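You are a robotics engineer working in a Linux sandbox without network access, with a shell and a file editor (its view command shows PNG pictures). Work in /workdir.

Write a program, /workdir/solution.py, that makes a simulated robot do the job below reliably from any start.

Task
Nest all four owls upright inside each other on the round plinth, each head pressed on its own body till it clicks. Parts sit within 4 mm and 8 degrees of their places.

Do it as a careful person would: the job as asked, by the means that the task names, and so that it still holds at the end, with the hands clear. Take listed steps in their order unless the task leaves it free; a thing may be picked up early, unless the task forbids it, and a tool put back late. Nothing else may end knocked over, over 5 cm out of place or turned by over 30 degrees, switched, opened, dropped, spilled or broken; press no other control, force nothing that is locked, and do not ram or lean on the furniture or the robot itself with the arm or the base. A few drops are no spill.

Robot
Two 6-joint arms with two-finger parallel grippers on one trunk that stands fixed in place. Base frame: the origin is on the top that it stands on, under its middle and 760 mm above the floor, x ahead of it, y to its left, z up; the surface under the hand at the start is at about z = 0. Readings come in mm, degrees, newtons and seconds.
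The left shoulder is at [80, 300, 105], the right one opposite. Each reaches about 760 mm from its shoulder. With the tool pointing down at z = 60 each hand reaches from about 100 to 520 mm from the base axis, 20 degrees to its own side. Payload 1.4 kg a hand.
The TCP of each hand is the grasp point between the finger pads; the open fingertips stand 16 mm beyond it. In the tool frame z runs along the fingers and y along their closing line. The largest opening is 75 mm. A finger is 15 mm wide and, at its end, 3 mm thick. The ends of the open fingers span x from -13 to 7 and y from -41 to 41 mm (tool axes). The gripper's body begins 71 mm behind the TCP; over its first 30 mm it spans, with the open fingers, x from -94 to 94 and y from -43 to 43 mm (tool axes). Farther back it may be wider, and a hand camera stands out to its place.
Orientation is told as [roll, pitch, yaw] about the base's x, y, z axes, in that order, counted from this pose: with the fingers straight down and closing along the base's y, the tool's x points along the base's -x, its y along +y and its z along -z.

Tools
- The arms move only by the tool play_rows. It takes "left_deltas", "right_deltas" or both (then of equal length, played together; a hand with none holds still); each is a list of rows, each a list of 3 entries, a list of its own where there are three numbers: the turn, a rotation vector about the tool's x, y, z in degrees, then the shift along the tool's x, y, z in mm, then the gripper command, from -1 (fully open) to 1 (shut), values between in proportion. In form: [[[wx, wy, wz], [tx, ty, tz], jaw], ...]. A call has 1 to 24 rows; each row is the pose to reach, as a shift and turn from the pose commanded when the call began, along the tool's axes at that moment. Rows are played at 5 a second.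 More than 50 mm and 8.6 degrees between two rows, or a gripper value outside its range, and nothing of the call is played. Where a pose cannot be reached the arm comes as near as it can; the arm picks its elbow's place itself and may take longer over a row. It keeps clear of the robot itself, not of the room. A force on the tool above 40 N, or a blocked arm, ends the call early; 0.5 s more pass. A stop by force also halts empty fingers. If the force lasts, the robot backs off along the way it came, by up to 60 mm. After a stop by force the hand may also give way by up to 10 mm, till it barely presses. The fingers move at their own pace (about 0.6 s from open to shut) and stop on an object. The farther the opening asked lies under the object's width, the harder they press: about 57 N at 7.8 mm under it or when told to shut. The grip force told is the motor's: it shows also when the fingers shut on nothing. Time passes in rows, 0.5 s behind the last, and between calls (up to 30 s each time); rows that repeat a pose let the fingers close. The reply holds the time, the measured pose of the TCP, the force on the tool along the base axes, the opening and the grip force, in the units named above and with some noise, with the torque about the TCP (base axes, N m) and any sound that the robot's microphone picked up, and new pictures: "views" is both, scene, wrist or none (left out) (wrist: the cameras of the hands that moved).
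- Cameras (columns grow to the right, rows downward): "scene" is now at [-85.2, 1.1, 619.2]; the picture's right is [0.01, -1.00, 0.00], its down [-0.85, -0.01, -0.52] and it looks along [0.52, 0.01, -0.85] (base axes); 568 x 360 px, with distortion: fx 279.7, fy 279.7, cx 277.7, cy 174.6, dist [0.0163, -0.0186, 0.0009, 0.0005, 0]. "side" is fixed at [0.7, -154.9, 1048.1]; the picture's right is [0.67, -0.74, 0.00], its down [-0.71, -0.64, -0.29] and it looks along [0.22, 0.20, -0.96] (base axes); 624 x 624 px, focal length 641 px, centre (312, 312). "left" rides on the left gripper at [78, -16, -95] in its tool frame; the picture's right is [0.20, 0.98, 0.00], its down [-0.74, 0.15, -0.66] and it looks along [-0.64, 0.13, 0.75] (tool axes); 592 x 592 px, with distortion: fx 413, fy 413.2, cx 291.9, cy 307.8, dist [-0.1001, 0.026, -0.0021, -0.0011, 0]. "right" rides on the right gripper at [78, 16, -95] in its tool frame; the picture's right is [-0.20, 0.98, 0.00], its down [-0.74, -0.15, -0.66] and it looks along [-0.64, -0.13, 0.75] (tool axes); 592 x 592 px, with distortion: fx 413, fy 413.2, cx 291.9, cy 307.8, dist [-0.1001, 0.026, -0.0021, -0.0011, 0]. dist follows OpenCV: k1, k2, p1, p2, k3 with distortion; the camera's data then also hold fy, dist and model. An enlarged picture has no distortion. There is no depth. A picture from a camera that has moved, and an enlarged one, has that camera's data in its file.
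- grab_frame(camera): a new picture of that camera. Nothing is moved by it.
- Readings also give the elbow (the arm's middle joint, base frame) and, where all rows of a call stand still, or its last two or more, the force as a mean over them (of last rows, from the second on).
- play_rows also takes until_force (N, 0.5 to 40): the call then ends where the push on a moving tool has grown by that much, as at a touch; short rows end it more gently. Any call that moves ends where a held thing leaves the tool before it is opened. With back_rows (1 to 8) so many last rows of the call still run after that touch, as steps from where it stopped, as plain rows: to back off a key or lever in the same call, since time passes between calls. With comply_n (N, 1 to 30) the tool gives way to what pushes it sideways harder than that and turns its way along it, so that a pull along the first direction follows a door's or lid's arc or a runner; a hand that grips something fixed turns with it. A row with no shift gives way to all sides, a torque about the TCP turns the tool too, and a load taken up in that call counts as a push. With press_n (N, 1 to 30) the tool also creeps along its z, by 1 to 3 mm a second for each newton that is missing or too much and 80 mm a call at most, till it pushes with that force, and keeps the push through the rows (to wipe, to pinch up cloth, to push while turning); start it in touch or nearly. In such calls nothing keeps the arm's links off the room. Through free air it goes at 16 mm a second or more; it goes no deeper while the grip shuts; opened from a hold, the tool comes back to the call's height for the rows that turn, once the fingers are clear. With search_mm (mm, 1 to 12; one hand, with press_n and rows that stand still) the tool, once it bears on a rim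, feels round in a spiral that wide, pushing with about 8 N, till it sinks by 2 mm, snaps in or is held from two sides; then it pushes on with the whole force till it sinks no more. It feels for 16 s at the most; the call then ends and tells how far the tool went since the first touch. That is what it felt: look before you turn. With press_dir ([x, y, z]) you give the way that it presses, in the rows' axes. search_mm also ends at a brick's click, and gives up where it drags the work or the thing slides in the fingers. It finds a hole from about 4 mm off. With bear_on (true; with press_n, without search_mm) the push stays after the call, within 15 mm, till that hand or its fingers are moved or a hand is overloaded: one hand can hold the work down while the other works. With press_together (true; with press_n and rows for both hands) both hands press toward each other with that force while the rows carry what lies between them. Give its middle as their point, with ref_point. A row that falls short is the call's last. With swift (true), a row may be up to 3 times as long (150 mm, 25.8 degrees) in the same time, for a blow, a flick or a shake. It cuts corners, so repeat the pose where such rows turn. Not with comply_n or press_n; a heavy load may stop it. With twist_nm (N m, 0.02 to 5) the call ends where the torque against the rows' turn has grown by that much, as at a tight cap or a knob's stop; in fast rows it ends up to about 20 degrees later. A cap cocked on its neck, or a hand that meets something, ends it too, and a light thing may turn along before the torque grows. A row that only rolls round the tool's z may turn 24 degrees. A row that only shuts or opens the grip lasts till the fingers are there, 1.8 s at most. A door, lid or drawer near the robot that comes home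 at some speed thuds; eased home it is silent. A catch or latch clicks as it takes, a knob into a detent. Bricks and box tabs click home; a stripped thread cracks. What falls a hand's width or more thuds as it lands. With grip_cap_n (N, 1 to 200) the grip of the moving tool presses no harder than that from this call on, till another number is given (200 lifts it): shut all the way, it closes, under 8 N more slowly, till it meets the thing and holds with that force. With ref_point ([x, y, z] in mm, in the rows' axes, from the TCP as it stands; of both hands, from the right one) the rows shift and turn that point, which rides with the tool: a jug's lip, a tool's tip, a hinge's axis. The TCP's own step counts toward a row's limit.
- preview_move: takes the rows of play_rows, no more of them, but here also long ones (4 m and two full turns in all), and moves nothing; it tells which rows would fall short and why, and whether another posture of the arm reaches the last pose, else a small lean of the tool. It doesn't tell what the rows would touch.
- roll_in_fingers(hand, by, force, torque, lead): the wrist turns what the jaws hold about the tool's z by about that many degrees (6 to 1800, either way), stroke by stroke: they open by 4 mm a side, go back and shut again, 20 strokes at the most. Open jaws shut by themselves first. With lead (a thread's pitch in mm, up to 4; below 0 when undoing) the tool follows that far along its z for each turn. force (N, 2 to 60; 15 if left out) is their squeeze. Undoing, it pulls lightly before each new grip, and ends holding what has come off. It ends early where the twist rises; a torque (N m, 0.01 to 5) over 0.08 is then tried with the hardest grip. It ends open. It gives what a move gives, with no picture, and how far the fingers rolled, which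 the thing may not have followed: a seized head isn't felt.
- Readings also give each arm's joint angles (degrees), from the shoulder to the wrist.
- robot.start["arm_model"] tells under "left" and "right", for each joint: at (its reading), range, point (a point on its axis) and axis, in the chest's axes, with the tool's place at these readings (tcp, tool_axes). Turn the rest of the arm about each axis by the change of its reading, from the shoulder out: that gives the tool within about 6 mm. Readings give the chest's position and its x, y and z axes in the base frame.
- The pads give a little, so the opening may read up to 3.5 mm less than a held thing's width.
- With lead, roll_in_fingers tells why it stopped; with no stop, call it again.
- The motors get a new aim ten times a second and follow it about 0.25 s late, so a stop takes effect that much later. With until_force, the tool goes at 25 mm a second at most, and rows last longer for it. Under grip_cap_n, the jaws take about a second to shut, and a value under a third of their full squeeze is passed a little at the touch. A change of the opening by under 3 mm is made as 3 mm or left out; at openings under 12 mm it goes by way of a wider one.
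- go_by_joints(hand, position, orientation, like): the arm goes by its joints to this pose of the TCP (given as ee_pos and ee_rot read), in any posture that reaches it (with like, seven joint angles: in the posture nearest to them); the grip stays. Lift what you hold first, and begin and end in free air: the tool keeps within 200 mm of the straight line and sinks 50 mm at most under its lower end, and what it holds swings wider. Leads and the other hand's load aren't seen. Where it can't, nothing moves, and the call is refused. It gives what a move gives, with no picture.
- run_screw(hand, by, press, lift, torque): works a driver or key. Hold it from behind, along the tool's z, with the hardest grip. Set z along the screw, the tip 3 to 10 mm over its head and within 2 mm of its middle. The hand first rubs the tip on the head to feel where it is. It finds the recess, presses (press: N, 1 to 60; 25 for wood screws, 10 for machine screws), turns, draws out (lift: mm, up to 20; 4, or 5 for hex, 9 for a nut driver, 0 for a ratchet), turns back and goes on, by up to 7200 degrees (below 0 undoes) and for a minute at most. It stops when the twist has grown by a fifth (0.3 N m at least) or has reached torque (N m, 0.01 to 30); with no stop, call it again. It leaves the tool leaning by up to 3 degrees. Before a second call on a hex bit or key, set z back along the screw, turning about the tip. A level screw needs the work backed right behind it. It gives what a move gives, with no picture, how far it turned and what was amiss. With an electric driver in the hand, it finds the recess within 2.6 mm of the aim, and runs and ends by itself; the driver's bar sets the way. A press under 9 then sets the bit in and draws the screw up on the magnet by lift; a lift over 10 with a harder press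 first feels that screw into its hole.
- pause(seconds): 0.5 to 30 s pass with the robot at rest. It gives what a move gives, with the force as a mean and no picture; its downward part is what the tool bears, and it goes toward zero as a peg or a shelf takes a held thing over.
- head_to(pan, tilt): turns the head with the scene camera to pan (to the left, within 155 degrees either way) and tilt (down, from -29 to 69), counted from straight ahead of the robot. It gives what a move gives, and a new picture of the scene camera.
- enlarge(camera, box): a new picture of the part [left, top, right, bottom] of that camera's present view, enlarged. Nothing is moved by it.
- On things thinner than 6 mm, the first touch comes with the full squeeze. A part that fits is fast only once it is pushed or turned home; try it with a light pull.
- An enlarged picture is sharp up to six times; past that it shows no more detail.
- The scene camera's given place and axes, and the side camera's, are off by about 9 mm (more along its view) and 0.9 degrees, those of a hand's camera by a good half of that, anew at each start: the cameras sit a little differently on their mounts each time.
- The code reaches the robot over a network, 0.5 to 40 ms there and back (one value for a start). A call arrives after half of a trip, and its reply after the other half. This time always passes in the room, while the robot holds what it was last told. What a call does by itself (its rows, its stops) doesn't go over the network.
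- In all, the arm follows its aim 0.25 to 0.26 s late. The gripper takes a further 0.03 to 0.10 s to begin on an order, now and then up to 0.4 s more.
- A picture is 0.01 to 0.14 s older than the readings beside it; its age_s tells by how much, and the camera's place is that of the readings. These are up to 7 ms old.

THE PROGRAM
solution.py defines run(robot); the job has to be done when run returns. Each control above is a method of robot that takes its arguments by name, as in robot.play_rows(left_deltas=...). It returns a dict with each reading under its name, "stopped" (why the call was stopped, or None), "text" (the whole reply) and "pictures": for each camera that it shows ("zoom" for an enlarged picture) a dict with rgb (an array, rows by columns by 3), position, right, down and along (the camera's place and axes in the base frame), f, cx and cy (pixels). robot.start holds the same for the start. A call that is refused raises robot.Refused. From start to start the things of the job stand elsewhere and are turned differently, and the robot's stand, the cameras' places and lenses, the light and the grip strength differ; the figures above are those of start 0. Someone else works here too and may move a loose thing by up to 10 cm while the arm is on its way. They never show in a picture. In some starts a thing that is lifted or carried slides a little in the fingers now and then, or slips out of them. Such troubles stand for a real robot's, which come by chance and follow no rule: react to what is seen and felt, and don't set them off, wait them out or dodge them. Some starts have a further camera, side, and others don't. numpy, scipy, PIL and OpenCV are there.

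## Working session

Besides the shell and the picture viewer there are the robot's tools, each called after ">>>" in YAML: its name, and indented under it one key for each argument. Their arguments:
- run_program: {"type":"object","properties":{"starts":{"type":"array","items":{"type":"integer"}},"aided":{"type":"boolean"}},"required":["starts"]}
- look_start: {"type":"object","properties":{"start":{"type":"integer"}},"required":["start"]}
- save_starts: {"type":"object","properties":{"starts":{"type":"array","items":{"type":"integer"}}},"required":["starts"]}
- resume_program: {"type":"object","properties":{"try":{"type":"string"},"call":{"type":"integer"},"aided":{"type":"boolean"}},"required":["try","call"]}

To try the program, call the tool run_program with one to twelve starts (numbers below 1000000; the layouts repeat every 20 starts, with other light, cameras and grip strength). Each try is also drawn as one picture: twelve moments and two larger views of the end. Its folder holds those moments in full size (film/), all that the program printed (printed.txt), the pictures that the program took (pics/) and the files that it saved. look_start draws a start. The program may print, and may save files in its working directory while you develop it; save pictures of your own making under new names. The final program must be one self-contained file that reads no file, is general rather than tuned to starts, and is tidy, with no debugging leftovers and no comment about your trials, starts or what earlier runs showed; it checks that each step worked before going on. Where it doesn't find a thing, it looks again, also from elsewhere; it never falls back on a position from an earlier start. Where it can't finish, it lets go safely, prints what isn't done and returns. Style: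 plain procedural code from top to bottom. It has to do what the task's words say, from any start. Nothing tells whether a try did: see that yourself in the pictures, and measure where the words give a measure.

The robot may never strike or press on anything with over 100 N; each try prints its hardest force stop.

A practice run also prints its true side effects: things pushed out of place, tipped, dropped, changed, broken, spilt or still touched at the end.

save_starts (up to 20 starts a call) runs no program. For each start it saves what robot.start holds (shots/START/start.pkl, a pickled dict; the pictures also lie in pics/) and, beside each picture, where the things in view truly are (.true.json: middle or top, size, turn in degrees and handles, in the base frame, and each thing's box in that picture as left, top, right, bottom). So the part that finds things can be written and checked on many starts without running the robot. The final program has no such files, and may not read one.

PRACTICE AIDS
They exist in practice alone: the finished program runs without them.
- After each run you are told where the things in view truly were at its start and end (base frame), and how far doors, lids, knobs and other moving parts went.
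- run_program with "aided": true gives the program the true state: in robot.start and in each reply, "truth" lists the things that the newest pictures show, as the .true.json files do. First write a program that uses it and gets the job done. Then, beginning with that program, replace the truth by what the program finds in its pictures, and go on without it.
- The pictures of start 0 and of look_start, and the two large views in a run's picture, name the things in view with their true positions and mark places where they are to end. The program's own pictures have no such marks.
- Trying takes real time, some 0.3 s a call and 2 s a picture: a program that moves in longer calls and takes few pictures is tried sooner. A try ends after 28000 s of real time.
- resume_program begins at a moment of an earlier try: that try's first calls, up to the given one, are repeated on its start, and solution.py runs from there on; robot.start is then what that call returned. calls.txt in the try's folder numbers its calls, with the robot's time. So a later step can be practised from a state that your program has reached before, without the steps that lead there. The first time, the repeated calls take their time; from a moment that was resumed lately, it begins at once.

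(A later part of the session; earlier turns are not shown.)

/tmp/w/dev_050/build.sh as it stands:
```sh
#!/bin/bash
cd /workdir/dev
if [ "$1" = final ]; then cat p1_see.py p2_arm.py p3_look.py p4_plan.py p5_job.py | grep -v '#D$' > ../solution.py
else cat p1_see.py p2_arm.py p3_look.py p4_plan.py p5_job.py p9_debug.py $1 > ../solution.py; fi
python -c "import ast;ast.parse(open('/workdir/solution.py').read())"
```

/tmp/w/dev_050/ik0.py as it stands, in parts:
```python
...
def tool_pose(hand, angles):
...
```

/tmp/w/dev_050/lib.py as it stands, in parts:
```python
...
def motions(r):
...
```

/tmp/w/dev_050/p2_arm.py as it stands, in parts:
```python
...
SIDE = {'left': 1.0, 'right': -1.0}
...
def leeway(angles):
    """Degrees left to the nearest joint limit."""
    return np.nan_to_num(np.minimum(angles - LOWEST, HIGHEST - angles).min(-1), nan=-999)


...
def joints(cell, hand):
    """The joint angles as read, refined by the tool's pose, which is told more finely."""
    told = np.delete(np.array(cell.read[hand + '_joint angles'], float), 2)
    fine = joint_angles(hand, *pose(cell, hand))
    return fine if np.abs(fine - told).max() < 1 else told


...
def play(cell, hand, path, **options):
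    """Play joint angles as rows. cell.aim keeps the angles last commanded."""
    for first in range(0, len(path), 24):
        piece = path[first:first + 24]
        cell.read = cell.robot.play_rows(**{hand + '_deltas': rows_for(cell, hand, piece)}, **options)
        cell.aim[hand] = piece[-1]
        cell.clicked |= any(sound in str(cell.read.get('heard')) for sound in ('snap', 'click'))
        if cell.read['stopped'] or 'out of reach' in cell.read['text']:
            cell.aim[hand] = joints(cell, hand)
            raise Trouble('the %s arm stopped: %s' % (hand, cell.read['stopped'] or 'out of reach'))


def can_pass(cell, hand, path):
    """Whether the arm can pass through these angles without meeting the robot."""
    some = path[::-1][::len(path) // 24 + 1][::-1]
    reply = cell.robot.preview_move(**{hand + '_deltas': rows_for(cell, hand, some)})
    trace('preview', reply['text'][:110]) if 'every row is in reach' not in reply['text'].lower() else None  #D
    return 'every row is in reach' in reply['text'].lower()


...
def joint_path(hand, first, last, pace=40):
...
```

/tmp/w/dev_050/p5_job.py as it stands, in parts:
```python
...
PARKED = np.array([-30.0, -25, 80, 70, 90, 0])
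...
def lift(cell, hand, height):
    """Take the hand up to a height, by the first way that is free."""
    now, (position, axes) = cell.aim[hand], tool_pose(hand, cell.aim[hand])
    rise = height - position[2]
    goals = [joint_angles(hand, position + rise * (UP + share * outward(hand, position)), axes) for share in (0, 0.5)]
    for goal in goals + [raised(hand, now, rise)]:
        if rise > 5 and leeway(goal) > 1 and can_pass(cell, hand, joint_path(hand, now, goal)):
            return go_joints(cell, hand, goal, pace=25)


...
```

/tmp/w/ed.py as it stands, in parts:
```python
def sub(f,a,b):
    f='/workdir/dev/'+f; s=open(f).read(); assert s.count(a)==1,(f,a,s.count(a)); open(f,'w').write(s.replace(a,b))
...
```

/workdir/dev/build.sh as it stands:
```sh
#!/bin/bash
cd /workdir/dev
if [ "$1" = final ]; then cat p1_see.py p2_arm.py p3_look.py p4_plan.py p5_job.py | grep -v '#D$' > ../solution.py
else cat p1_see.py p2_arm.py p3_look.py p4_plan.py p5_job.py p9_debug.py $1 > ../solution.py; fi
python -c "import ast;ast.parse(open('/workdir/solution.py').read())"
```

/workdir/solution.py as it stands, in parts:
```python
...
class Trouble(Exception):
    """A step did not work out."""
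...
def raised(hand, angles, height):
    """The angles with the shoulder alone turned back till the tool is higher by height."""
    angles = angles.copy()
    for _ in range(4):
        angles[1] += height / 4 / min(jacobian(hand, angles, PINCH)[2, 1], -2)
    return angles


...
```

```bash
cd /workdir/dev; cat > /tmp/w/s5.py <<'E'
exec(open('/workdir/dev/lib.py').read())
for r in sorted(glob.glob('/workdir/runs/050_*')):
    r=r.split('/')[-1]
    ms=motions(r)
    for m in ms:
        if m.q1[1]<-42: print(r,m.n,m.hand,m.rows,m.q0.round(),m.q1.round(),tool_pose(m.hand,m.q0)[0].round(),tool_pose(m.hand,m.q1)[0].round())
E
python /tmp/w/s5.py; cat p3_look.py
```

```text
050_start1536 377 left 19 [ 78.  10. 102.  83. 105. -23.] [ 40. -46. 148.  24. 110.  14.] [162.  97. 116.] [279. 178. 123.]
050_start1536 379 left 2 [ 40. -46. 148.  24. 110.  14.] [ 38. -47. 157.   7. 108.  15.] [279. 178. 123.] [298. 166. 117.]
050_start1536 381 left 4 [ 38. -47. 157.   7. 108.  15.] [ 38. -43. 157.   8. 107.  15.] [298. 166. 117.] [294. 168.  92.]
050_start1536 382 left 1 [ 38. -43. 157.   8. 107.  15.] [ 37. -43. 157.   8. 106.  15.] [294. 168.  92.] [294. 167.  92.]
050_start1536 383 left 1 [ 37. -43. 157.   8. 106.  15.] [ 37. -43. 157.   8. 106.  14.] [294. 167.  92.] [295. 168.  92.]
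050_start1536 384 left 1 [ 37. -43. 157.   8. 106.  14.] [ 37. -43. 157.   8. 106.  14.] [295. 168.  92.] [295. 168.  92.]
050_start1536 385 left 1 [ 37. -43. 157.   8. 106.  14.] [ 37. -43. 157.   8. 106.  14.] [295. 168.  92.] [295. 166.  94.]
050_start1536 386 left 1 [ 37. -43. 157.   8. 106.  14.] [ 37. -43. 157.   8. 107.  14.] [295. 166.  94.] [296. 167.  94.]
050_start1536 387 left 1 [ 37. -43. 157.   8. 107.  14.] [ 37. -43. 157.   8. 107.  14.] [296. 167.  94.] [295. 167.  94.]
050_start1536 398 left 4 [ 37. -38. 157.   6. 106.  14.] [ 37. -47. 157.   7. 106.  14.] [296. 165.  75.] [297. 164. 117.]
050_start2022 100 right 8 [ -0. -21. 119.  78.  81. -45.] [ -0. -83. 120.  77.  81. -45.] [ 223. -305.  132.] [ 126. -305.  243.]
050_start2022 102 right 9 [ -0. -83. 120.  77.  81. -45.] [ -8. -55. 100.  74.  92. -20.] [ 126. -305.  243.] [ 179. -337.  317.]
# ---------------------------------------------------------------- looking

BARE, FLAT, NEAR_CLUTTER, CLUTTER = range(4)
RESTING_TILTS = {'body': [(0, 100), (168, 180)], 'baby': [(0, 8), (82, 100)], 'head': [(0, 18), (78, 180)],
                 'owl': [(0, 30)]}


def begin(robot):
    """The state of the job, with each hand's camera measured against its fingers."""
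    cell = SimpleNamespace(robot=robot, read=robot.start, aim={}, width={}, cameras={}, head_error=np.zeros(3),
                           plinth=None, nest_lost=True, obstacles=[], in_nest=[], play={}, parked=set(),
                           ground=None, holding=None, clicked=False, tried=[], askew=False, reseats=0,
                           faults=(Trouble, robot.Refused, ValueError, cv2.error))
    for hand in SIDE:
        cell.aim[hand], cell.width[hand] = joints(cell, hand), 75
        cell.cameras[hand] = mounted_camera(cell, hand, robot.start['pictures'][hand])
    return cell


def mounted_camera(cell, hand, picture):
    position, axes = pose(cell, hand)
    camera = make_view(picture, table_colour(picture))
    shift, camera.match = camera_shift(camera, position, axes, opening(cell, hand))
    camera.position, camera.axes = axes.T @ (camera.position - position) + shift, camera.axes @ axes
    trace('camera', hand, shift, camera.match)  #D
    return camera


def look(cell, name, points=None, margin=0):
    """A camera's whole view, or an enlarged one of what lies within margin mm of the points."""
    camera = SimpleNamespace(**vars(cell.cameras[name]))
    if name in SIDE:
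        position, axes = pose(cell, name)
        camera.position, camera.axes = position + axes @ camera.position, camera.axes @ axes.T
    if points is None:
        picture = cell.robot.grab_frame(camera=name)['pictures'][name]
    else:
        pixels = project(camera, np.array(points))
        wide = margin * np.array([[scale_at(camera, point)] for point in points])
        size = np.array(camera.free.shape[::-1])
        low = np.clip((pixels - wide).min(0), 0, size - 50)
        high = np.clip((pixels + wide).max(0), low + 50, size)
        picture = cell.robot.enlarge(camera=name, box=[int(edge) for edge in (*low, *high)])['pictures']['zoom']
    view = make_view(picture, camera.table)
    view.position, view.axes = camera.position, camera.axes
    return view


def correct_head(cell, shift):
    """A hand's camera shows a thing off by shift from the head's: all that the head has shown is off so."""
    cell.head_error = cell.head_error + shift * [1, 1, 0]
    cell.cameras['scene'].position = cell.cameras['scene'].position + shift * [1, 1, 0]
    for thing in cell.obstacles + [cell.plinth]:
        thing.centre = thing.centre + shift


def at_level(view, sight, level):
    return view.position + sight * (level - view.position[2]) / min(sight[2], -0.05)


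def patches(view, colour):
    """Points at about a part's height behind the patches of a colour that have about a part's size."""
    mask = cv2.morphologyEx(np.uint8(paint_share(view.image, colour) > 0.5), cv2.MORPH_CLOSE, np.ones((5, 5)))
    _, _, boxes, middles = cv2.connectedComponentsWithStats(mask & view.free)
    found = []
    for box, middle in sorted(zip(boxes[1:], middles[1:]), key=lambda patch: -patch[0][4]):
        point = at_level(view, ray(view, middle), 25)
        scale = scale_at(view, point)
        if (box[4] > 70 * scale ** 2 and box[2:4].max() < 150 * scale and -20 < point[0] < 560 and abs(point[1]) < 600
                and all(np.linalg.norm(point - other) > 22 for other in found)):
            found.append(point)
    return found


def mouths(view, part):
    """Rough poses of the part where something like its mouth opens upward or toward the camera."""
    rims = np.stack(np.meshgrid(np.arange(0, 540, 3.0), np.arange(-570, 571, 3.0), [part.height]), -1)[:, :, 0]
    scores = np.max([mouth_scores(view, rims, ways, part.radius) for ways in (UP, unit(view.position - rims))], axis=0)
    found = []
    while scores.max() > 0.25 and len(found) < 4:
        rim = rims.reshape(-1, 3)[np.argmax(scores)]
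        scores[length(rims - rim) < 25] = 0
        found.append(best_of(fit(view, with_mouth(part, rim, way)) for way in (UP, unit(view.position - rim))))
    return [thing for thing in found if thing.match > 0.5]


def on_paper(view, thing):
    """Whether the thing is only a picture on the leaflet."""
    steps = np.column_stack([np.cos(ROUND), np.sin(ROUND)]) * scale_at(view, thing.centre)
    ring = project(view, thing.centre) + steps[None] * (thing.part.radius + np.array([14, 30]))[:, None, None]
    around = sample(view.image, ring)
    return np.mean((around[..., 2] < -0.08) & (around[..., 0] > -0.22), axis=1).max() > 0.6


def merit(thing):
    """How well a loose thing fits its picture, less how unlikely it is to rest at its tilt."""
    tilt = angle(thing.axis, UP)
    off = min(max(least - tilt, tilt - most, 0) for least, most in RESTING_TILTS[thing.part.kind])
    return thing.match - min(0.015 * off, 0.2) - 0.06 * (tilt > 120)


def likeliest(view, thing):
    """An outline tells neither one end from the other nor whether a thing leans to the camera or away: try all."""
    sight = unit(thing.centre - view.position)
    mirrored = thing.axis - 2 * dot(thing.axis, sight) * sight
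    return max([thing] + [fit(view, posed(thing.part, thing.centre, axis), (5, 3, 3, 2, 2, 1.2, 1.2, 1))
                          for axis in (mirrored, -mirrored, -thing.axis)], key=merit)


def recognise(view, part, point, slack):
    """The part, whichever way it lies, near a point."""
    seen = locate(view, posed(part, point, UP), slack, 0 if part is PLINTH else 30)
    if part is PLINTH:
        return seen
    if seen.match < 0.75 or angle(seen.axis, UP) > 9:
        seen = max(seen, locate(view, posed(part, point, UP), slack, 180), locate(view, posed(part, point, -UP), slack),
                   key=merit)
    return likeliest(view, seen)


def on_table(view, thing):
    """The thing moved along the line of sight till it lies on the table, which tells distance better than size."""
    level = thing.centre[2] - surface_of(thing)[:, 2].min() + (0 if thing.part is PLINTH else 4)
    return posed(thing.part, at_level(view, unit(thing.centre - view.position), level), thing.axis, thing.match)


def nest_solids(cell):
    return [nested(part, cell.plinth) for part in cell.in_nest]


def off_nest(cell, point):
    return not cell.in_nest or np.linalg.norm((point - cell.plinth.centre)[:2]) > 45


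def identify(cell, view, part, point):
    """The part, if something of its shape and size lies on the table at this point."""
    seen = recognise(view, part, point, 25)
    placed = on_table(view, seen)
    far = np.linalg.norm(seen.centre - view.position) / np.linalg.norm(placed.centre - view.position)
    trace_seen(view, 'spot far %.2f paper %d' % (far, on_paper(view, placed)), seen, quiet=True)  #D
    if seen.match < 0.45 or abs(far - 1) > 0.15 or on_paper(view, placed) or not off_nest(cell, placed.centre):
        return None
    return placed


def clear_of_nest(cell, view):
    return behind(view, *(surface_of(thing) for thing in nest_solids(cell)))


def pick_out(cell, part, name, places, least):
    """Which of the places holds the part, with at least this merit. A body must not look more like its owl's head."""
    rival = next((other for other in ORDER if other.colour == part.colour and other.kind == 'head' != part.kind), None)
    found = []
    for point in places:
        view = clear_of_nest(cell, look(cell, name, [point], 58))
        thing = identify(cell, view, part, point)
        if thing:
            lead = merit(thing) - (merit(recognise(view, rival, point, 25)) if rival else 0)
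            trace('   lead', lead)  #D
            if lead > 0.15 and merit(thing) > 0.75:
                return thing
            found.append((lead, thing))
    needed = 0.1 if len(found) < 2 else -0.1
    return max([(needed, None)] + [pair for pair in found if merit(pair[1]) > least], key=lambda pair: pair[0])[1]


def find_plinth(cell, view, point):
    """The plinth, with whatever stands on it, if it is what lies at this point."""
    if not cell.in_nest:
        return identify(cell, view, PLINTH, point)
    body = search(view, posed(LARGE_BODY, at_level(view, unit(point - view.position), 37), UP), 30)
    body.centre = at_level(view, unit(body.centre - view.position), 37)
    seen = fit(behind(view, surface_of(body)), nested(PLINTH, posed(LARGE_BODY, body.centre, UP)), freedom=2)
    return seen if min(body.match, seen.match) > 0.4 and not on_paper(view, seen) else None


def map_ground(cell, things):
    """What the head's picture shows at each pixel: bare table, something flat like a board, or clutter and its edge."""
    view = cell.cameras['scene']
    image = cv2.medianBlur(view.image, 5)
    wooden = np.abs(image[..., 1:]).max(-1) < 0.13
    ground = np.where(wooden, np.where(image[..., 0] < np.median(image[..., 0][wooden]) - 0.22, FLAT, BARE), CLUTTER)
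    robot = [np.array([[x, y, 0.0] for x in (-40, 125) for y in (-700, 700)])]
    robot += [ARM_BASE * mirror_of(hand) + 20 * UP + 55 * HEADINGS for hand in SIDE]
    known = behind(view, *robot, *(surface_of(thing) for thing in things)).free == 0
    ground = np.uint8(np.where(known, np.minimum(ground, FLAT), ground))
    near = cv2.dilate(cv2.erode(ground, np.ones((9, 9))), np.ones((29, 29))) == CLUTTER
    return np.maximum(cv2.dilate(ground, np.ones((5, 5))), NEAR_CLUTTER * near)


def ground_behind(cell, points):
    pixels = np.clip(project(cell.cameras['scene'], points), 0, np.array(cell.ground.shape[::-1]) - 1).astype(int)
    return cell.ground[pixels[..., 1], pixels[..., 0]]


def loose_things(cell, view):
    """Rough poses of all that looks like a part that is not yet nested, each with the point where it shows."""
    loose, found = [part for part in ORDER if part not in cell.in_nest], []
    for colour in dict.fromkeys(part.colour for part in loose):
        for point in (point for point in patches(view, colour) if off_nest(cell, point)):
            rough = best_of(locate(view, posed(part, point, UP), 22) for part in loose if part.colour == colour)
            found.append((on_table(view, rough), point))
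    for part in (part for part in loose if part.rim is not None):
        things = (on_table(view, rough) for rough in mouths(view, part))
        found += [(thing, thing.centre) for thing in things if off_nest(cell, thing.centre)]
    return found


def survey(cell, part, name, least):
    """Look over the table with a camera. Notes the plinth and what is in the way, and returns the part."""
    areas = [[[x, middle + y, 20.0] for x in (60, 500) for y in (-190, 190)] for middle in (-330, 0, 330)]
    tiles = [look(cell, name)] if name in SIDE else [look(cell, name, area, 20) for area in areas]
    if cell.nest_lost:
        plinths = [find_plinth(cell, tile, point) for tile in tiles for point in patches(tile, 'brown')[:4]]
        if any(plinths):
            centre = best_of(filter(None, plinths)).centre
            cell.plinth, cell.nest_lost = posed(PLINTH, [*centre[:2], PLINTH.height / 2], UP), False
    if cell.plinth is None:
        if name == 'scene':
            cell.ground = map_ground(cell, [])
        return None
    cell.plinth.centre[2] = PLINTH.height / 2
    found = [pair for tile in tiles for pair in loose_things(cell, clear_of_nest(cell, tile))]
    obstacles, places = [rough for rough, _ in found if rough.match > 0.3], []
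    for rough, point in sorted(found, key=lambda pair: length(pair[1] - cell.plinth.centre)):
        if rough.part.colour == part.colour and all(length(point - other) > 15 for other in places):
            places.append(point)
    thing = pick_out(cell, part, name, places[:8], least)
    if thing:
        cell.obstacles = [other for other in obstacles + cell.obstacles * (name in SIDE)
                          if length((other.centre - thing.centre)[:2]) > part.radius + 0.7 * other.part.radius]
        trace_things([thing, cell.plinth])  #D
    if name == 'scene':
        cell.ground = map_ground(cell, obstacles + nest_solids(cell) + [cell.plinth] + [thing] * bool(thing))
    return thing
```

```bash
cd /workdir/dev; python - <<'E'
exec(open('/tmp/w/ed.py').read())
sub('p2_arm.py',"""            cell.aim[hand] = joints(cell, hand)
            raise Trouble('the %s arm stopped""","""            cell.aim, cell.parked = {each: joints(cell, each) for each in SIDE}, set()      # a stop resets both arms
            raise Trouble('the %s arm stopped""")
sub('p5_job.py',"""    for goal in goals + [raised(hand, now, rise)]:
        if rise > 5 and leeway(goal) > 1 and can_pass(cell, hand, joint_path(hand, now, goal)):""",
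"""    for goal in goals + [raised(hand, now, rise), np.array([now[0], *PARKED[1:5], now[5]])]:
        if rise > 5 and leeway(goal) > 1 and goal[1] > -58 and can_pass(cell, hand, joint_path(hand, now, goal)):""")
E
./build.sh final; cd ..; grep -n "trace" solution.py; awk 'length>120' solution.py; wc solution.py; python -m pyflakes solution.py 2>&1 | head; sed -n 1,260p solution.py
```

```text
 1903 12071 93444 solution.py
python3.13: No module named pyflakes
"""Nest the four owls on the plinth: bodies from the outside in, the baby, then heads from the inside out.

Lengths are in mm and angles in degrees. A part is a solid of revolution; where it lies is
told by its centre and its axis, which points from its foot to its top.
"""
from types import SimpleNamespace

import cv2
import numpy as np
from scipy.ndimage import maximum_filter1d, uniform_filter1d
from scipy.spatial.transform import Rotation

UP = np.array([0.0, 0.0, 1.0])
ROUND = np.linspace(0, 2 * np.pi, 96, endpoint=False)


class Trouble(Exception):
    """A step did not work out."""


class NestLost(Trouble):
    """The plinth and what stands on it don't show where they were."""


# ---------------------------------------------------------------- geometry

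def dot(a, b):
    return np.sum(a * b, -1)


def length(vector):
    return np.linalg.norm(vector, axis=-1)


def unit(vector):
    return np.asarray(vector, float) / np.maximum(length(vector), 1e-12)[..., None]


def turn(vector):
    """Rotation matrix of a rotation vector in radians."""
    return Rotation.from_rotvec(vector).as_matrix()


def turn_of(matrix):
    return Rotation.from_matrix(matrix).as_rotvec()


def angle(a, b):
    return np.degrees(np.arctan2(np.linalg.norm(np.cross(a, b)), np.dot(a, b)))


def swing(a, b):
    """The shortest rotation from direction a to direction b."""
    return turn(unit(np.cross(a, b)) * np.radians(angle(a, b)))


def square_to(vector, axis):
    return vector - dot(vector, axis)[..., None] * axis


def across(axis):
    first = unit(np.cross(axis, [1.0, 0, 0] if abs(axis[0]) < 0.8 else [0, 1.0, 0]))
    return first, np.cross(axis, first)


def spokes_of(axis):
    first, second = across(axis)
    return np.outer(np.cos(ROUND), first) + np.outer(np.sin(ROUND), second)


def axes_near(axis, spread):
    """Directions about 15 degrees apart, up to spread degrees from axis."""
    first, second = across(axis)
    found = [axis]
    for tilt in np.radians(np.arange(15, spread + 1, 15)):
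        for way in np.linspace(0, 2 * np.pi, max(1, round(24 * np.sin(tilt))), endpoint=False):
            found.append(axis * np.cos(tilt) + (first * np.cos(way) + second * np.sin(way)) * np.sin(tilt))
    return found


# ---------------------------------------------------------------- the parts

HIDDEN, PAINTED, MOUTH, CREASE = range(4)

# Weights of the two colour ratios, and the range over which a pixel comes to count as that paint.
PAINT = {'red': (1.0, -0.3, 0.17, 0.36), 'blue': (-0.6, -0.8, 0.28, 0.45), 'green': (-1.0, 0.55, 0.1, 0.28),
         'yellow': (-0.5, 1.0, 0.13, 0.33), 'brown': (1.0, -0.62, 0.04, 0.1)}


def make_part(name, colour, radius, height, seat, grip=None, steepest=None):
    """seat: height of its foot over the table once nested. grip: where it is pinched, from its foot.
    steepest: how far the tool may lean when it nests the part, for the hand's camera still to see the nest.

    The profile lists (radius, height) of the painted outside. A ring is a further edge: its kind,
    radius and height, and how its outside and its top must face a camera for it to show.
    """
    foot = [(0.73 * radius, 0), (0.92 * radius, 6), (radius, 14)]
    dome = [(radius * np.cos(a), height - 0.9 * radius * (1 - np.sin(a)))
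            for a in np.radians([0, 12, 24, 36, 48, 60, 72, 82, 89])]
    kind, rim, rings = name.split()[-1], None, [(CREASE, 0.73 * radius, 0, (0.1, 1), -0.2)]
    if kind == 'body':
        profile, rim = foot + [(radius, height - 4)], 3
        rings += [(PAINTED, radius, height - 4, (0.08, 1), 0.02), (MOUTH, radius - 4.15, height, (0.1, 1), 0.15),
                  (CREASE, radius - 4.1, height, (-1, -0.3), 0.15), (MOUTH, radius - 4.15, height, (-0.3, 0.1), 0.8),
                  (CREASE, radius, height - 4, (-0.2, 0.08), 0.8)]
    elif kind == 'head':
        profile, rim = [(radius, 0)] + dome, 0
        rings = [(PAINTED, radius, 0, (0.08, 1), -0.02), (MOUTH, radius - 2, 0, (-1, 1), -0.15),
                 (CREASE, radius, 0, (-1, 0.08), -0.8)]
    elif kind == 'plinth':
        profile = [(radius, 0), (radius, 6.3), (radius - 0.6, 8), (33, height)]
        rings = [(CREASE, 33, height, (-1, 1), 0.1), (CREASE, 27.1, height, (-1, 1), 0.1),
                 (CREASE, 22.8, 13, (-1, -0.2), 0.1), (CREASE, 35, 13, (0, 1), 0.1)]
    else:
        profile = foot + dome
    return SimpleNamespace(name=name, kind=kind, colour=colour, radius=radius, height=height, seat=seat,
                           grip=grip, steepest=steepest, profile=np.array(profile, float), rim=rim, rings=rings)


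PLINTH = make_part('plinth', 'brown', 48, 18, 0)
ORDER = [make_part('large body', 'red', 29, 48, 13, 34, 44),
         make_part('medium body', 'blue', 23.5, 40, 17, 29, 44),
         make_part('small body', 'green', 18, 32, 21, 22, 52),
         make_part('baby', 'yellow', 12.5, 44, 25, 27, 57),
         make_part('small head', 'green', 18, 34, 49, 15, 34),
         make_part('medium head', 'blue', 23.5, 44, 53, 18, 34),
         make_part('large head', 'red', 29, 54, 57, 21, 26)]
LARGE_BODY, LARGE_HEAD = ORDER[0], ORDER[-1]
LARGE_OWL = make_part('large owl', 'red', 29, 98, 13, 34, 26)
OUTERMOST = (LARGE_BODY, LARGE_OWL)


def posed(part, centre, axis, match=0.0):
    return SimpleNamespace(part=part, centre=np.array(centre, float), axis=unit(axis), match=match)


def best_of(things):
    return max(things, key=lambda thing: thing.match)


def point_of(thing, level):
    """The point on the thing's axis that lies level mm over its foot."""
    return thing.centre + thing.axis * (level - thing.part.height / 2)


def moved(thing, position, axes):
    """A thing given in the tool's axes, in the base frame."""
    return posed(thing.part, position + axes @ thing.centre, axes @ thing.axis, thing.match)


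def relative(thing, position, axes):
    return posed(thing.part, axes.T @ (thing.centre - position), axes.T @ thing.axis, thing.match)


def nested(part, base):
    """Where a part belongs, given where the plinth or a nested part is."""
    return posed(part, point_of(base, part.seat + part.height / 2 - base.part.seat), base.axis, base.match)


def surface_of(thing):
    profile = thing.part.profile
    rings = profile[:, 0, None, None] * spokes_of(thing.axis) + profile[:, 1, None, None] * thing.axis
    return point_of(thing, 0) + rings.reshape(-1, 3)


# ---------------------------------------------------------------- pictures

def chroma(rgb, table):
    """Log brightness and two log colour ratios, counted from those of the table."""
    red, green, blue = np.moveaxis(np.log(rgb + 6), -1, 0)
    return (np.stack([green, red - green, green - blue], -1) - table).astype(np.float32)


def table_colour(picture):
    """The commonest colour, but for the grey of wall and robot, which lies a known step from that of wood."""
    pixels = chroma(cv2.blur(picture['rgb'].astype(np.float32), (5, 5)), 0).reshape(-1, 3)
    steps, grey = np.arange(-0.8, 1.3, 0.01), np.array([14, 18])
    counts = cv2.GaussianBlur(np.histogram2d(pixels[:, 1], pixels[:, 2], [steps, steps])[0], (0, 0), 2)
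    scores = counts + 0.5 * np.roll(counts, grey, (0, 1)) - 2 * np.roll(counts, -grey, (0, 1))
    ratios = steps[np.array(np.unravel_index(np.argmax(scores), scores.shape))]
    return np.median(pixels[length(pixels[:, 1:] - ratios) < 0.08], axis=0)


def make_view(picture, table):
    """A picture without distortion, with its camera.

    'free' marks the pixels that nothing is known to hide; what lies in 'bodies' shows through their mouths only.
    """
    rgb = np.ascontiguousarray(picture['rgb'])
    focal = np.array([picture['f'], picture.get('fy', picture['f'])], float)
    middle = np.array([picture['cx'], picture['cy']], float) - 0.5
    if picture.get('dist') is not None:
        matrix = np.array([[focal[0], 0, middle[0]], [0, focal[1], middle[1]], [0, 0, 1]])
        rgb = cv2.undistort(rgb, matrix, np.array(picture['dist'], float))
    rgb = cv2.GaussianBlur(rgb.astype(np.float32), (0, 0), 0.8)
    left, _, right = np.linalg.svd(np.array([picture['right'], picture['down'], picture['along']], float))
    return SimpleNamespace(rgb=rgb, image=chroma(rgb, table), table=table, focal=focal, middle=middle,
                           position=np.array(picture['position'], float), axes=left @ right,
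                           free=np.ones(rgb.shape[:2], np.uint8), bodies=[])


def paint_share(image, colour):
    first, second, low, high = PAINT[colour]
    share = np.clip((first * image[..., 1] + second * image[..., 2] - low) / (high - low), 0, 1)
    if colour == 'yellow':
        share *= np.clip((image[..., 1] + 0.2) / 0.1, 0, 1)
    if colour == 'brown':
        share *= np.clip((0.36 - image[..., 1] + 0.3 * image[..., 2]) / 0.1, 0, 1)
    return share


def project(view, points):
    local = (points - view.position) @ view.axes.T
    return local[..., :2] / np.maximum(local[..., 2:], 1.0) * view.focal + view.middle


def ray(view, pixel):
    return unit(np.append((pixel - view.middle) / view.focal, 1.0) @ view.axes)


def scale_at(view, point):
    """Pixels per mm."""
    return view.focal[0] / max((point - view.position) @ view.axes[2], 30)


def sample(image, pixels):
    pixels = pixels.astype(np.float32)
    return cv2.remap(image, pixels[..., 0], pixels[..., 1], cv2.INTER_LINEAR, borderMode=cv2.BORDER_REPLICATE)


def in_sight(view, pixels):
    height, width = view.free.shape
    inside = (pixels > 4).all(-1) & (pixels < [width - 5, height - 5]).all(-1)
    index = np.where(inside[..., None], pixels, 0).astype(int)
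    return inside & (view.free[index[..., 1], index[..., 0]] > 0)


def unhidden(view, points):
    shows = in_sight(view, project(view, points))
    for body in view.bodies:
        rim, sight = point_of(body, body.part.height), view.position - points
        depth = (rim - points) @ body.axis
        crossing = points + sight * (depth / np.maximum(sight @ body.axis, 1e-6))[:, None]
        shows &= (depth < 0) | (np.linalg.norm(crossing - rim, axis=1) < body.part.radius - 5.3)
    return shows


def polygon(view, points):
    return cv2.convexHull(project(view, points).astype(np.float32))[:, 0]


def behind(view, *solids):
    """The view with what these convex solids hide taken out."""
    free = view.free.copy()
    for points in solids:
        corners = np.round(polygon(view, points)).astype(np.int32)
        cv2.fillConvexPoly(free, corners, 0)
        cv2.polylines(free, [corners], True, 0, 5)
    return SimpleNamespace(**{**vars(view), 'free': free})
```

```bash
cd /workdir; sed -n 261,520p solution.py
```

```text
def paint_on(view, thing, colour):
    """How much of a colour shows where the thing's wall should."""
    part, spokes = thing.part, spokes_of(thing.axis)
    wall = np.array([point_of(thing, share * part.height) + part.radius * spokes for share in (0.3, 0.45, 0.6, 0.75)])
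    shows = (dot(view.position - wall, spokes) > 0) & [unhidden(view, ring) for ring in wall]
    return np.mean(paint_share(sample(view.image, project(view, wall)), colour) * shows)


# ---------------------------------------------------------------- fitting a shape to a picture

def outline(view, solid, count):
    """Evenly spaced points on a solid's outline, their outward normals, and the corners they lie between."""
    flat = project(view, solid)
    order = cv2.convexHull(flat.astype(np.float32), returnPoints=False)[:, 0]
    order = np.append(order, order[0])
    steps = np.diff(flat[order], axis=0)
    lengths = np.linalg.norm(steps, axis=1) + 1e-9
    run = np.append(0, np.cumsum(lengths))
    at = (np.arange(count) + 0.5) / count * run[-1]
    k = np.searchsorted(run, at) - 1
    share = ((at - run[k]) / lengths[k])[:, None]
    normals = np.stack([steps[k, 1], -steps[k, 0]], 1) / lengths[k, None]
    normals *= np.sign(np.sum(normals * (flat[order[k]] - flat[order].mean(0)), 1))[:, None]
    points = solid[order[k]] * (1 - share) + solid[order[k + 1]] * share
    return points, normals, np.stack([order[k], order[k + 1]], 1)


def ring_normals(view, ring):
    flat = project(view, ring)
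    along = np.roll(flat, -1, 0) - np.roll(flat, 1, 0)
    normals = np.stack([along[:, 1], -along[:, 0]], 1) / (np.linalg.norm(along, axis=1)[:, None] + 1e-9)
    return normals * np.sign(np.sum(normals * (flat - flat.mean(0)), 1))[:, None]


def mouth_shows(view, thing):
    if thing.part.rim is None:
        return False
    rim = point_of(thing, thing.part.profile[thing.part.rim, 1])
    return (view.position - rim) @ (rim - thing.centre) > 0


def edges_of(view, thing):
    """Points on the edges that should show, their normals in the picture, and their kinds."""
    points, normals, corners = outline(view, surface_of(thing), 120)
    kinds = np.full(len(points), PAINTED)
    if mouth_shows(view, thing):
        kinds[(corners // len(ROUND) == thing.part.rim).all(1)] = HIDDEN
    found = [(points, normals, kinds)]
    spokes = spokes_of(thing.axis)
    for kind, radius, level, (least, most), upward in thing.part.rings:
        ring = point_of(thing, level) + radius * spokes
        sight = view.position - ring
        sight /= np.linalg.norm(sight, axis=1)[:, None]
        facing = np.sum(sight * spokes, 1)
        shows = (facing > least) & (facing < most) & (sight @ thing.axis * np.sign(upward) > abs(upward))
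        found.append((ring, ring_normals(view, ring) * (-1 if kind == PAINTED else 1), np.where(shows, kind, HIDDEN)))
    points, normals, kinds = (np.concatenate(column) for column in zip(*found))
    return points[kinds != HIDDEN], normals[kinds != HIDDEN], kinds[kinds != HIDDEN]


def seek_edges(view, colour, points, normals, kinds, reach, scale):
    """How many mm along each normal the picture's edge lies, within reach, and how clear it is."""
    pixels = project(view, points)
    pace = max(1.0, reach * scale / 16)
    narrow, deep = int(np.clip(round(scale / pace), 2, 8)), max(round(4 * scale / pace), 4)
    half = int(np.ceil(reach * scale / pace)) + 1
    steps = np.arange(-half - deep, half + narrow + 6) * pace
    grid = pixels[:, None] + steps[None, :, None] * normals[:, None]
    sideways = np.stack([-normals[:, 1], normals[:, 0]], 1)[:, None]
    colours = sum(sample(view.rgb, grid + shift * sideways) for shift in (-3, -1.5, 0, 1.5, 3)) / 5
    lines = chroma(colours, view.table)
    slope = np.gradient(lines, axis=1)
    slope -= uniform_filter1d(slope, 11, axis=1)
    sharp = np.sqrt(slope ** 2 @ [1, 3, 3])
    paint = paint_share(lines, colour)
    inside = np.roll(maximum_filter1d(paint, deep, axis=1), deep // 2 + 1, 1)
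    shade = np.clip(-0.6 - 1.25 * lines[..., 0], 0, 0.5)      # paint in deep shade shows no colour
    inside = np.maximum(inside, np.roll(shade, narrow, 1))
    outside = np.roll(uniform_filter1d(paint, narrow, axis=1), -narrow // 2 - 2, 1)
    score = np.select([kinds[:, None] == PAINTED, kinds[:, None] == MOUTH],
                      [np.sqrt(sharp) * (0.25 + 0.75 * inside) * (1 - 0.9 * outside),
                       np.sqrt(np.maximum(slope[..., 0] * (1 - outside), 0))], np.sqrt(sharp))
    steep = np.linalg.norm(np.gradient(colours, axis=1), axis=2)
    score *= (steep >= np.roll(steep, 1, 1)) & (steep >= np.roll(steep, -1, 1)) & (np.abs(steps) <= half * pace)
    best = np.maximum(np.argmax(score / (1 + 0.5 * (steps / (reach * scale)) ** 2), 1), 1)
    rows = np.arange(len(best))
    before, peak, after = (steep[rows, best + k] for k in (-1, 0, 1))
    between = np.clip(0.5 * (before - after) / np.minimum(before - 2 * peak + after, -1e-9), -0.5, 0.5)
    clear = np.clip((score[rows, best] - 0.06) / 0.08, 0, 1) * unhidden(view, points)
    return (steps[best] + pace * between) / scale, clear


def edge_gradient(view, points, normals, scale):
    """How far each edge moves along its normal when its point moves in space."""
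    local = (points - view.position) @ view.axes.T
    flat = normals * view.focal
    gradient = np.column_stack([flat, -np.sum(flat * local[:, :2], 1) / local[:, 2]])
    return gradient / local[:, 2:] @ view.axes / scale


def robust_step(gradients, misses, weights, widths, damping):
    step = np.zeros(gradients.shape[1])
    for width in widths:
        weighted = gradients.T * (weights / (1 + ((misses - gradients @ step) / width) ** 2) ** 2)
        step = np.linalg.solve(weighted @ gradients + damping * np.eye(len(step)), weighted @ misses)
    return step


def fit(view, thing, reaches=(5, 5, 3, 3, 2, 2, 1.2, 1.2, 1, 1), freedom=5):
    """Move the thing till its edges lie on the picture's. 'match' is the share of them that do.

    With a freedom of 2 it only slides sideways, with 3 also along its axis, with 5 it tilts too.
    """
    for reach in reaches:
        scale = scale_at(view, thing.centre)
        if not 40 < (thing.centre - view.position) @ view.axes[2] < 2000:
            return posed(thing.part, thing.centre, thing.axis)
        points, normals, kinds = edges_of(view, thing)
        if len(points) < 20:
            return posed(thing.part, thing.centre, thing.axis)
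        misses, clear = seek_edges(view, thing.part.colour, points, normals, kinds, reach, scale)
        shifts = edge_gradient(view, points, normals, scale)
        slides = np.array([*across(thing.axis), thing.axis])
        tilts = slides[:2] / 25
        gradients = np.column_stack([shifts @ slides.T, np.cross(points - thing.centre, shifts) @ tilts.T])
        gradients[:, freedom:] = 0
        widths = np.maximum(reach / np.array([2, 4, 8, 8]), 0.4 / scale)
        step = robust_step(gradients, misses, clear, widths, 0.003 * reach ** 2)
        agree = clear * (np.abs(misses - gradients @ step) < max(0.3, 0.9 / scale))
        match = agree.sum() / max(unhidden(view, points).sum(), (0.4 if freedom == 5 else 0.2) * len(points))
        thing = posed(thing.part, thing.centre + step[:3] @ slides, turn(step[3:] @ tilts) @ thing.axis, match)
    return thing


def guesses(view, thing, slack, spread):
    """Rough poses near the thing's, by how well its painted area covers the picture's paint; best first."""
    part, scale, pixel = thing.part, scale_at(view, thing.centre), project(view, thing.centre)
    size = int(part.height / 2 + 0.75 * part.radius + 12)
    steps = np.arange(-size - slack, size + slack + 1)
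    grid = pixel + np.stack(np.meshgrid(steps, steps), -1) * scale
    free = in_sight(view, grid).astype(np.float32)
    paint = sample(cv2.GaussianBlur(paint_share(view.image, part.colour), (0, 0), 0.4 * scale), grid)
    if part.kind != 'body':
        faces = np.zeros_like(paint)
        for contour in cv2.findContours(np.uint8(paint > 0.5), cv2.RETR_EXTERNAL, cv2.CHAIN_APPROX_SIMPLE)[0]:
            cv2.fillConvexPoly(faces, cv2.convexHull(contour), 0.7)
        paint = np.maximum(paint, faces)
    paint *= free
    found = []
    for axis in axes_near(thing.axis, spread):
        trial = posed(part, thing.centre, axis)
        surface, area = surface_of(trial), np.zeros((2 * size + 1, 2 * size + 1), np.float32)
        cv2.fillConvexPoly(area, np.int32((polygon(view, surface) - pixel) / scale + size + 0.5), 1)
        around = cv2.dilate(area, np.ones((11, 11)))
        if mouth_shows(view, trial):
            rim = surface.reshape(-1, len(ROUND), 3)[part.rim]
            cv2.fillConvexPoly(area, np.int32((polygon(view, rim) - pixel) / scale + size + 0.5), 0)
        expected = np.maximum(cv2.matchTemplate(free, area, cv2.TM_CCORR), 0.6 * area.sum())
        stray = cv2.matchTemplate(paint, around - area, cv2.TM_CCORR)
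        _, cover, _, at = cv2.minMaxLoc(cv2.matchTemplate(paint, area, cv2.TM_CCORR) / (expected + stray + 100))
        sight = ray(view, pixel + (np.array(at) - slack) * scale)
        centre = view.position + sight * view.focal[0] / scale / (sight @ view.axes[2])
        found.append(posed(part, centre, swing(thing.centre - view.position, sight) @ axis, cover))
    return sorted(found, key=lambda guess: -guess.match)


def mouth_scores(view, points, ways, radius):
    """How much each point looks like the middle of a mouth that opens its way: a light lip round a dark inside."""
    first, light = unit(np.cross(ways, view.axes[1])), np.ascontiguousarray(view.image[..., 0])
    rises = []
    for at in ROUND[::8]:
        spoke = first * np.cos(at) + np.cross(ways, first) * np.sin(at)
        inside, *lip = (sample(light, project(view, points + (radius - inward) * spoke)) for inward in (8, 4, 2, 0))
        rises.append(np.max(lip, 0) - inside)
    return np.sort(rises, 0)[:4].mean(0) * in_sight(view, project(view, points))


def mouth_way(thing):
    return thing.axis if thing.part.kind == 'body' else -thing.axis


def with_mouth(part, rim, way):
    """The part with the middle of its mouth at rim, opening this way."""
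    return posed(part, rim - way * part.height / 2, way if part.kind == 'body' else -way)


def mouth_guesses(view, thing, slack, way):
    """The likeliest poses, at a few distances, of a part whose mouth opens this way. None of its paint need show."""
    part, sight, steps = thing.part, thing.centre - view.position, np.arange(-slack, slack + 1, 1.5)
    grid = np.stack(np.meshgrid(steps, steps), -1) @ across(unit(sight)) + way * part.height / 2
    layers = [thing.centre + share * sight + grid for share in (-0.06, -0.03, 0, 0.03)]
    return [with_mouth(part, rims.reshape(-1, 3)[np.argmax(mouth_scores(view, rims, way, part.radius))], way)
            for rims in layers]


def locate(view, thing, slack, spread=0):
    """The best fit within slack mm and spread degrees of where the thing is thought to be."""
    starts = []
    for guess in guesses(view, thing, slack, spread):
        if len(starts) < (3 if spread < 60 else 8) and all(angle(guess.axis, other.axis) > 20 for other in starts):
            starts.append(guess)
            if guess.match < 0.25:
                break
    toward = unit(view.position - thing.centre)
    for way, most in ((toward, spread + 15), (mouth_way(thing), 50)):
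        if thing.part.rim is not None and angle(mouth_way(thing), toward) < most:
            starts += mouth_guesses(view, thing, slack, way)
    rough = sorted((fit(view, guess, (8, 5, 5, 3, 2)) for guess in starts), key=lambda seen: -seen.match)
    return best_of(fit(view, seen) for seen in rough[:3])


def search(view, thing, slack, spread=0):
    """Like locate, but also nearer to the camera and farther off, till the fit is good."""
    best = posed(thing.part, thing.centre, thing.axis)
    for depth in (0, -12, 12, -24, 24, -36, 36):
        if abs(depth) <= slack and best.match < 0.7:
            guess = posed(thing.part, thing.centre + depth * unit(thing.centre - view.position), thing.axis)
            best = best_of([best, locate(view, guess, slack, spread)])
    return best


def finger_corners(opening, side):
    """The last 28 mm of a finger in the tool's axes; the first four corners are its tip."""
    corners = []
    for z, back, gap, thick_front, thick_back in ((16, -4.95, -0.09, 2.66, 2.66), (-12, -29.3, 0.62, 6.96, 6.0)):
        for x, thick in ((7, thick_front), (back, thick_back)):
            corners += [[x, side * (opening / 2 + gap), z], [x, side * (opening / 2 + gap + thick), z]]
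    return np.array(corners, float)


def camera_shift(view, position, axes, opening):
    """How far a hand's camera truly sits from its given place, in the tool's axes, by where the fingers show."""
    contrast = view.image[..., 0] + 2 * view.image[..., 2]
    scale = scale_at(view, position)
    shift = None
    for _ in range(5):
        fingers = [position + finger_corners(opening, side) @ axes.T - (0 if shift is None else shift)
                   for side in (-1, 1)]
        points, normals, corners = (np.concatenate(column) for column in zip(*(outline(view, f, 70) for f in fingers)))
        points, normals = points[(corners < 4).any(1)], normals[(corners < 4).any(1)]
        if shift is None:
            steps = np.arange(-22.5, 23, 1.5)
            shifts = np.stack(np.meshgrid(steps, steps, steps), -1).reshape(-1, 3)
            pixels = project(view, points[None] - shifts[:, None])
            rise = sample(contrast, pixels + normals * scale) - sample(contrast, pixels - normals * scale)
            shift = shifts[np.argmax(np.clip(rise, -0.5, 0.5).mean(1))]
            continue
        steps = np.arange(-1.5 * scale, 1.5 * scale, 0.5)
        lines = sample(contrast, project(view, points)[:, None] + steps[None, :, None] * normals[:, None])
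        rise = np.maximum(np.gradient(lines, axis=1), 0) ** 4 + 1e-12
        misses = (rise * steps).sum(1) / rise.sum(1) / scale
        gradients = edge_gradient(view, points, normals, scale)
        step = robust_step(gradients, misses, 1.0, (1, 0.5, 0.3, 0.3), 1e-3)
        shift = shift - step
    return axes.T @ shift, np.mean(np.abs(misses - gradients @ step) < 0.3)


# ---------------------------------------------------------------- the arms
```

```bash
cd /workdir; python - <<'E'
import ast,re,collections
src=open('solution.py').read();t=ast.parse(src)
names=collections.Counter(n.id for n in ast.walk(t) if isinstance(n,ast.Name) and isinstance(n.ctx,ast.Load))
for n in t.body:
    if isinstance(n,(ast.FunctionDef,ast.ClassDef)) and not names[n.name]: print('unused',n.name)
    if isinstance(n,ast.Assign):
        for x in ast.walk(n):
            if isinstance(x,ast.Name) and isinstance(x.ctx,ast.Store) and not names[x.id]: print('unused',x.id)
for f in ast.walk(t):
    if isinstance(f,ast.FunctionDef):
        loads={n.id for n in ast.walk(f) if isinstance(n,ast.Name) and isinstance(n.ctx,ast.Load)}
        stores={n.id for n in ast.walk(f) if isinstance(n,ast.Name) and isinstance(n.ctx,ast.Store)}|{a.arg for a in f.args.args}
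        if stores-loads-{'_'}: print(f.name,stores-loads-{'_'})
E
cp solution.py /tmp/w/solution_051.py; rm -rf /tmp/w/dev_051; cp -r dev /tmp/w/dev_051; md5sum solution.py; df -h /workdir | tail -1
```

```text
2e2f0aa8225cb106d1961755046f8f01  solution.py
/dev/vda        252G  3.9G   78G   5% /
```

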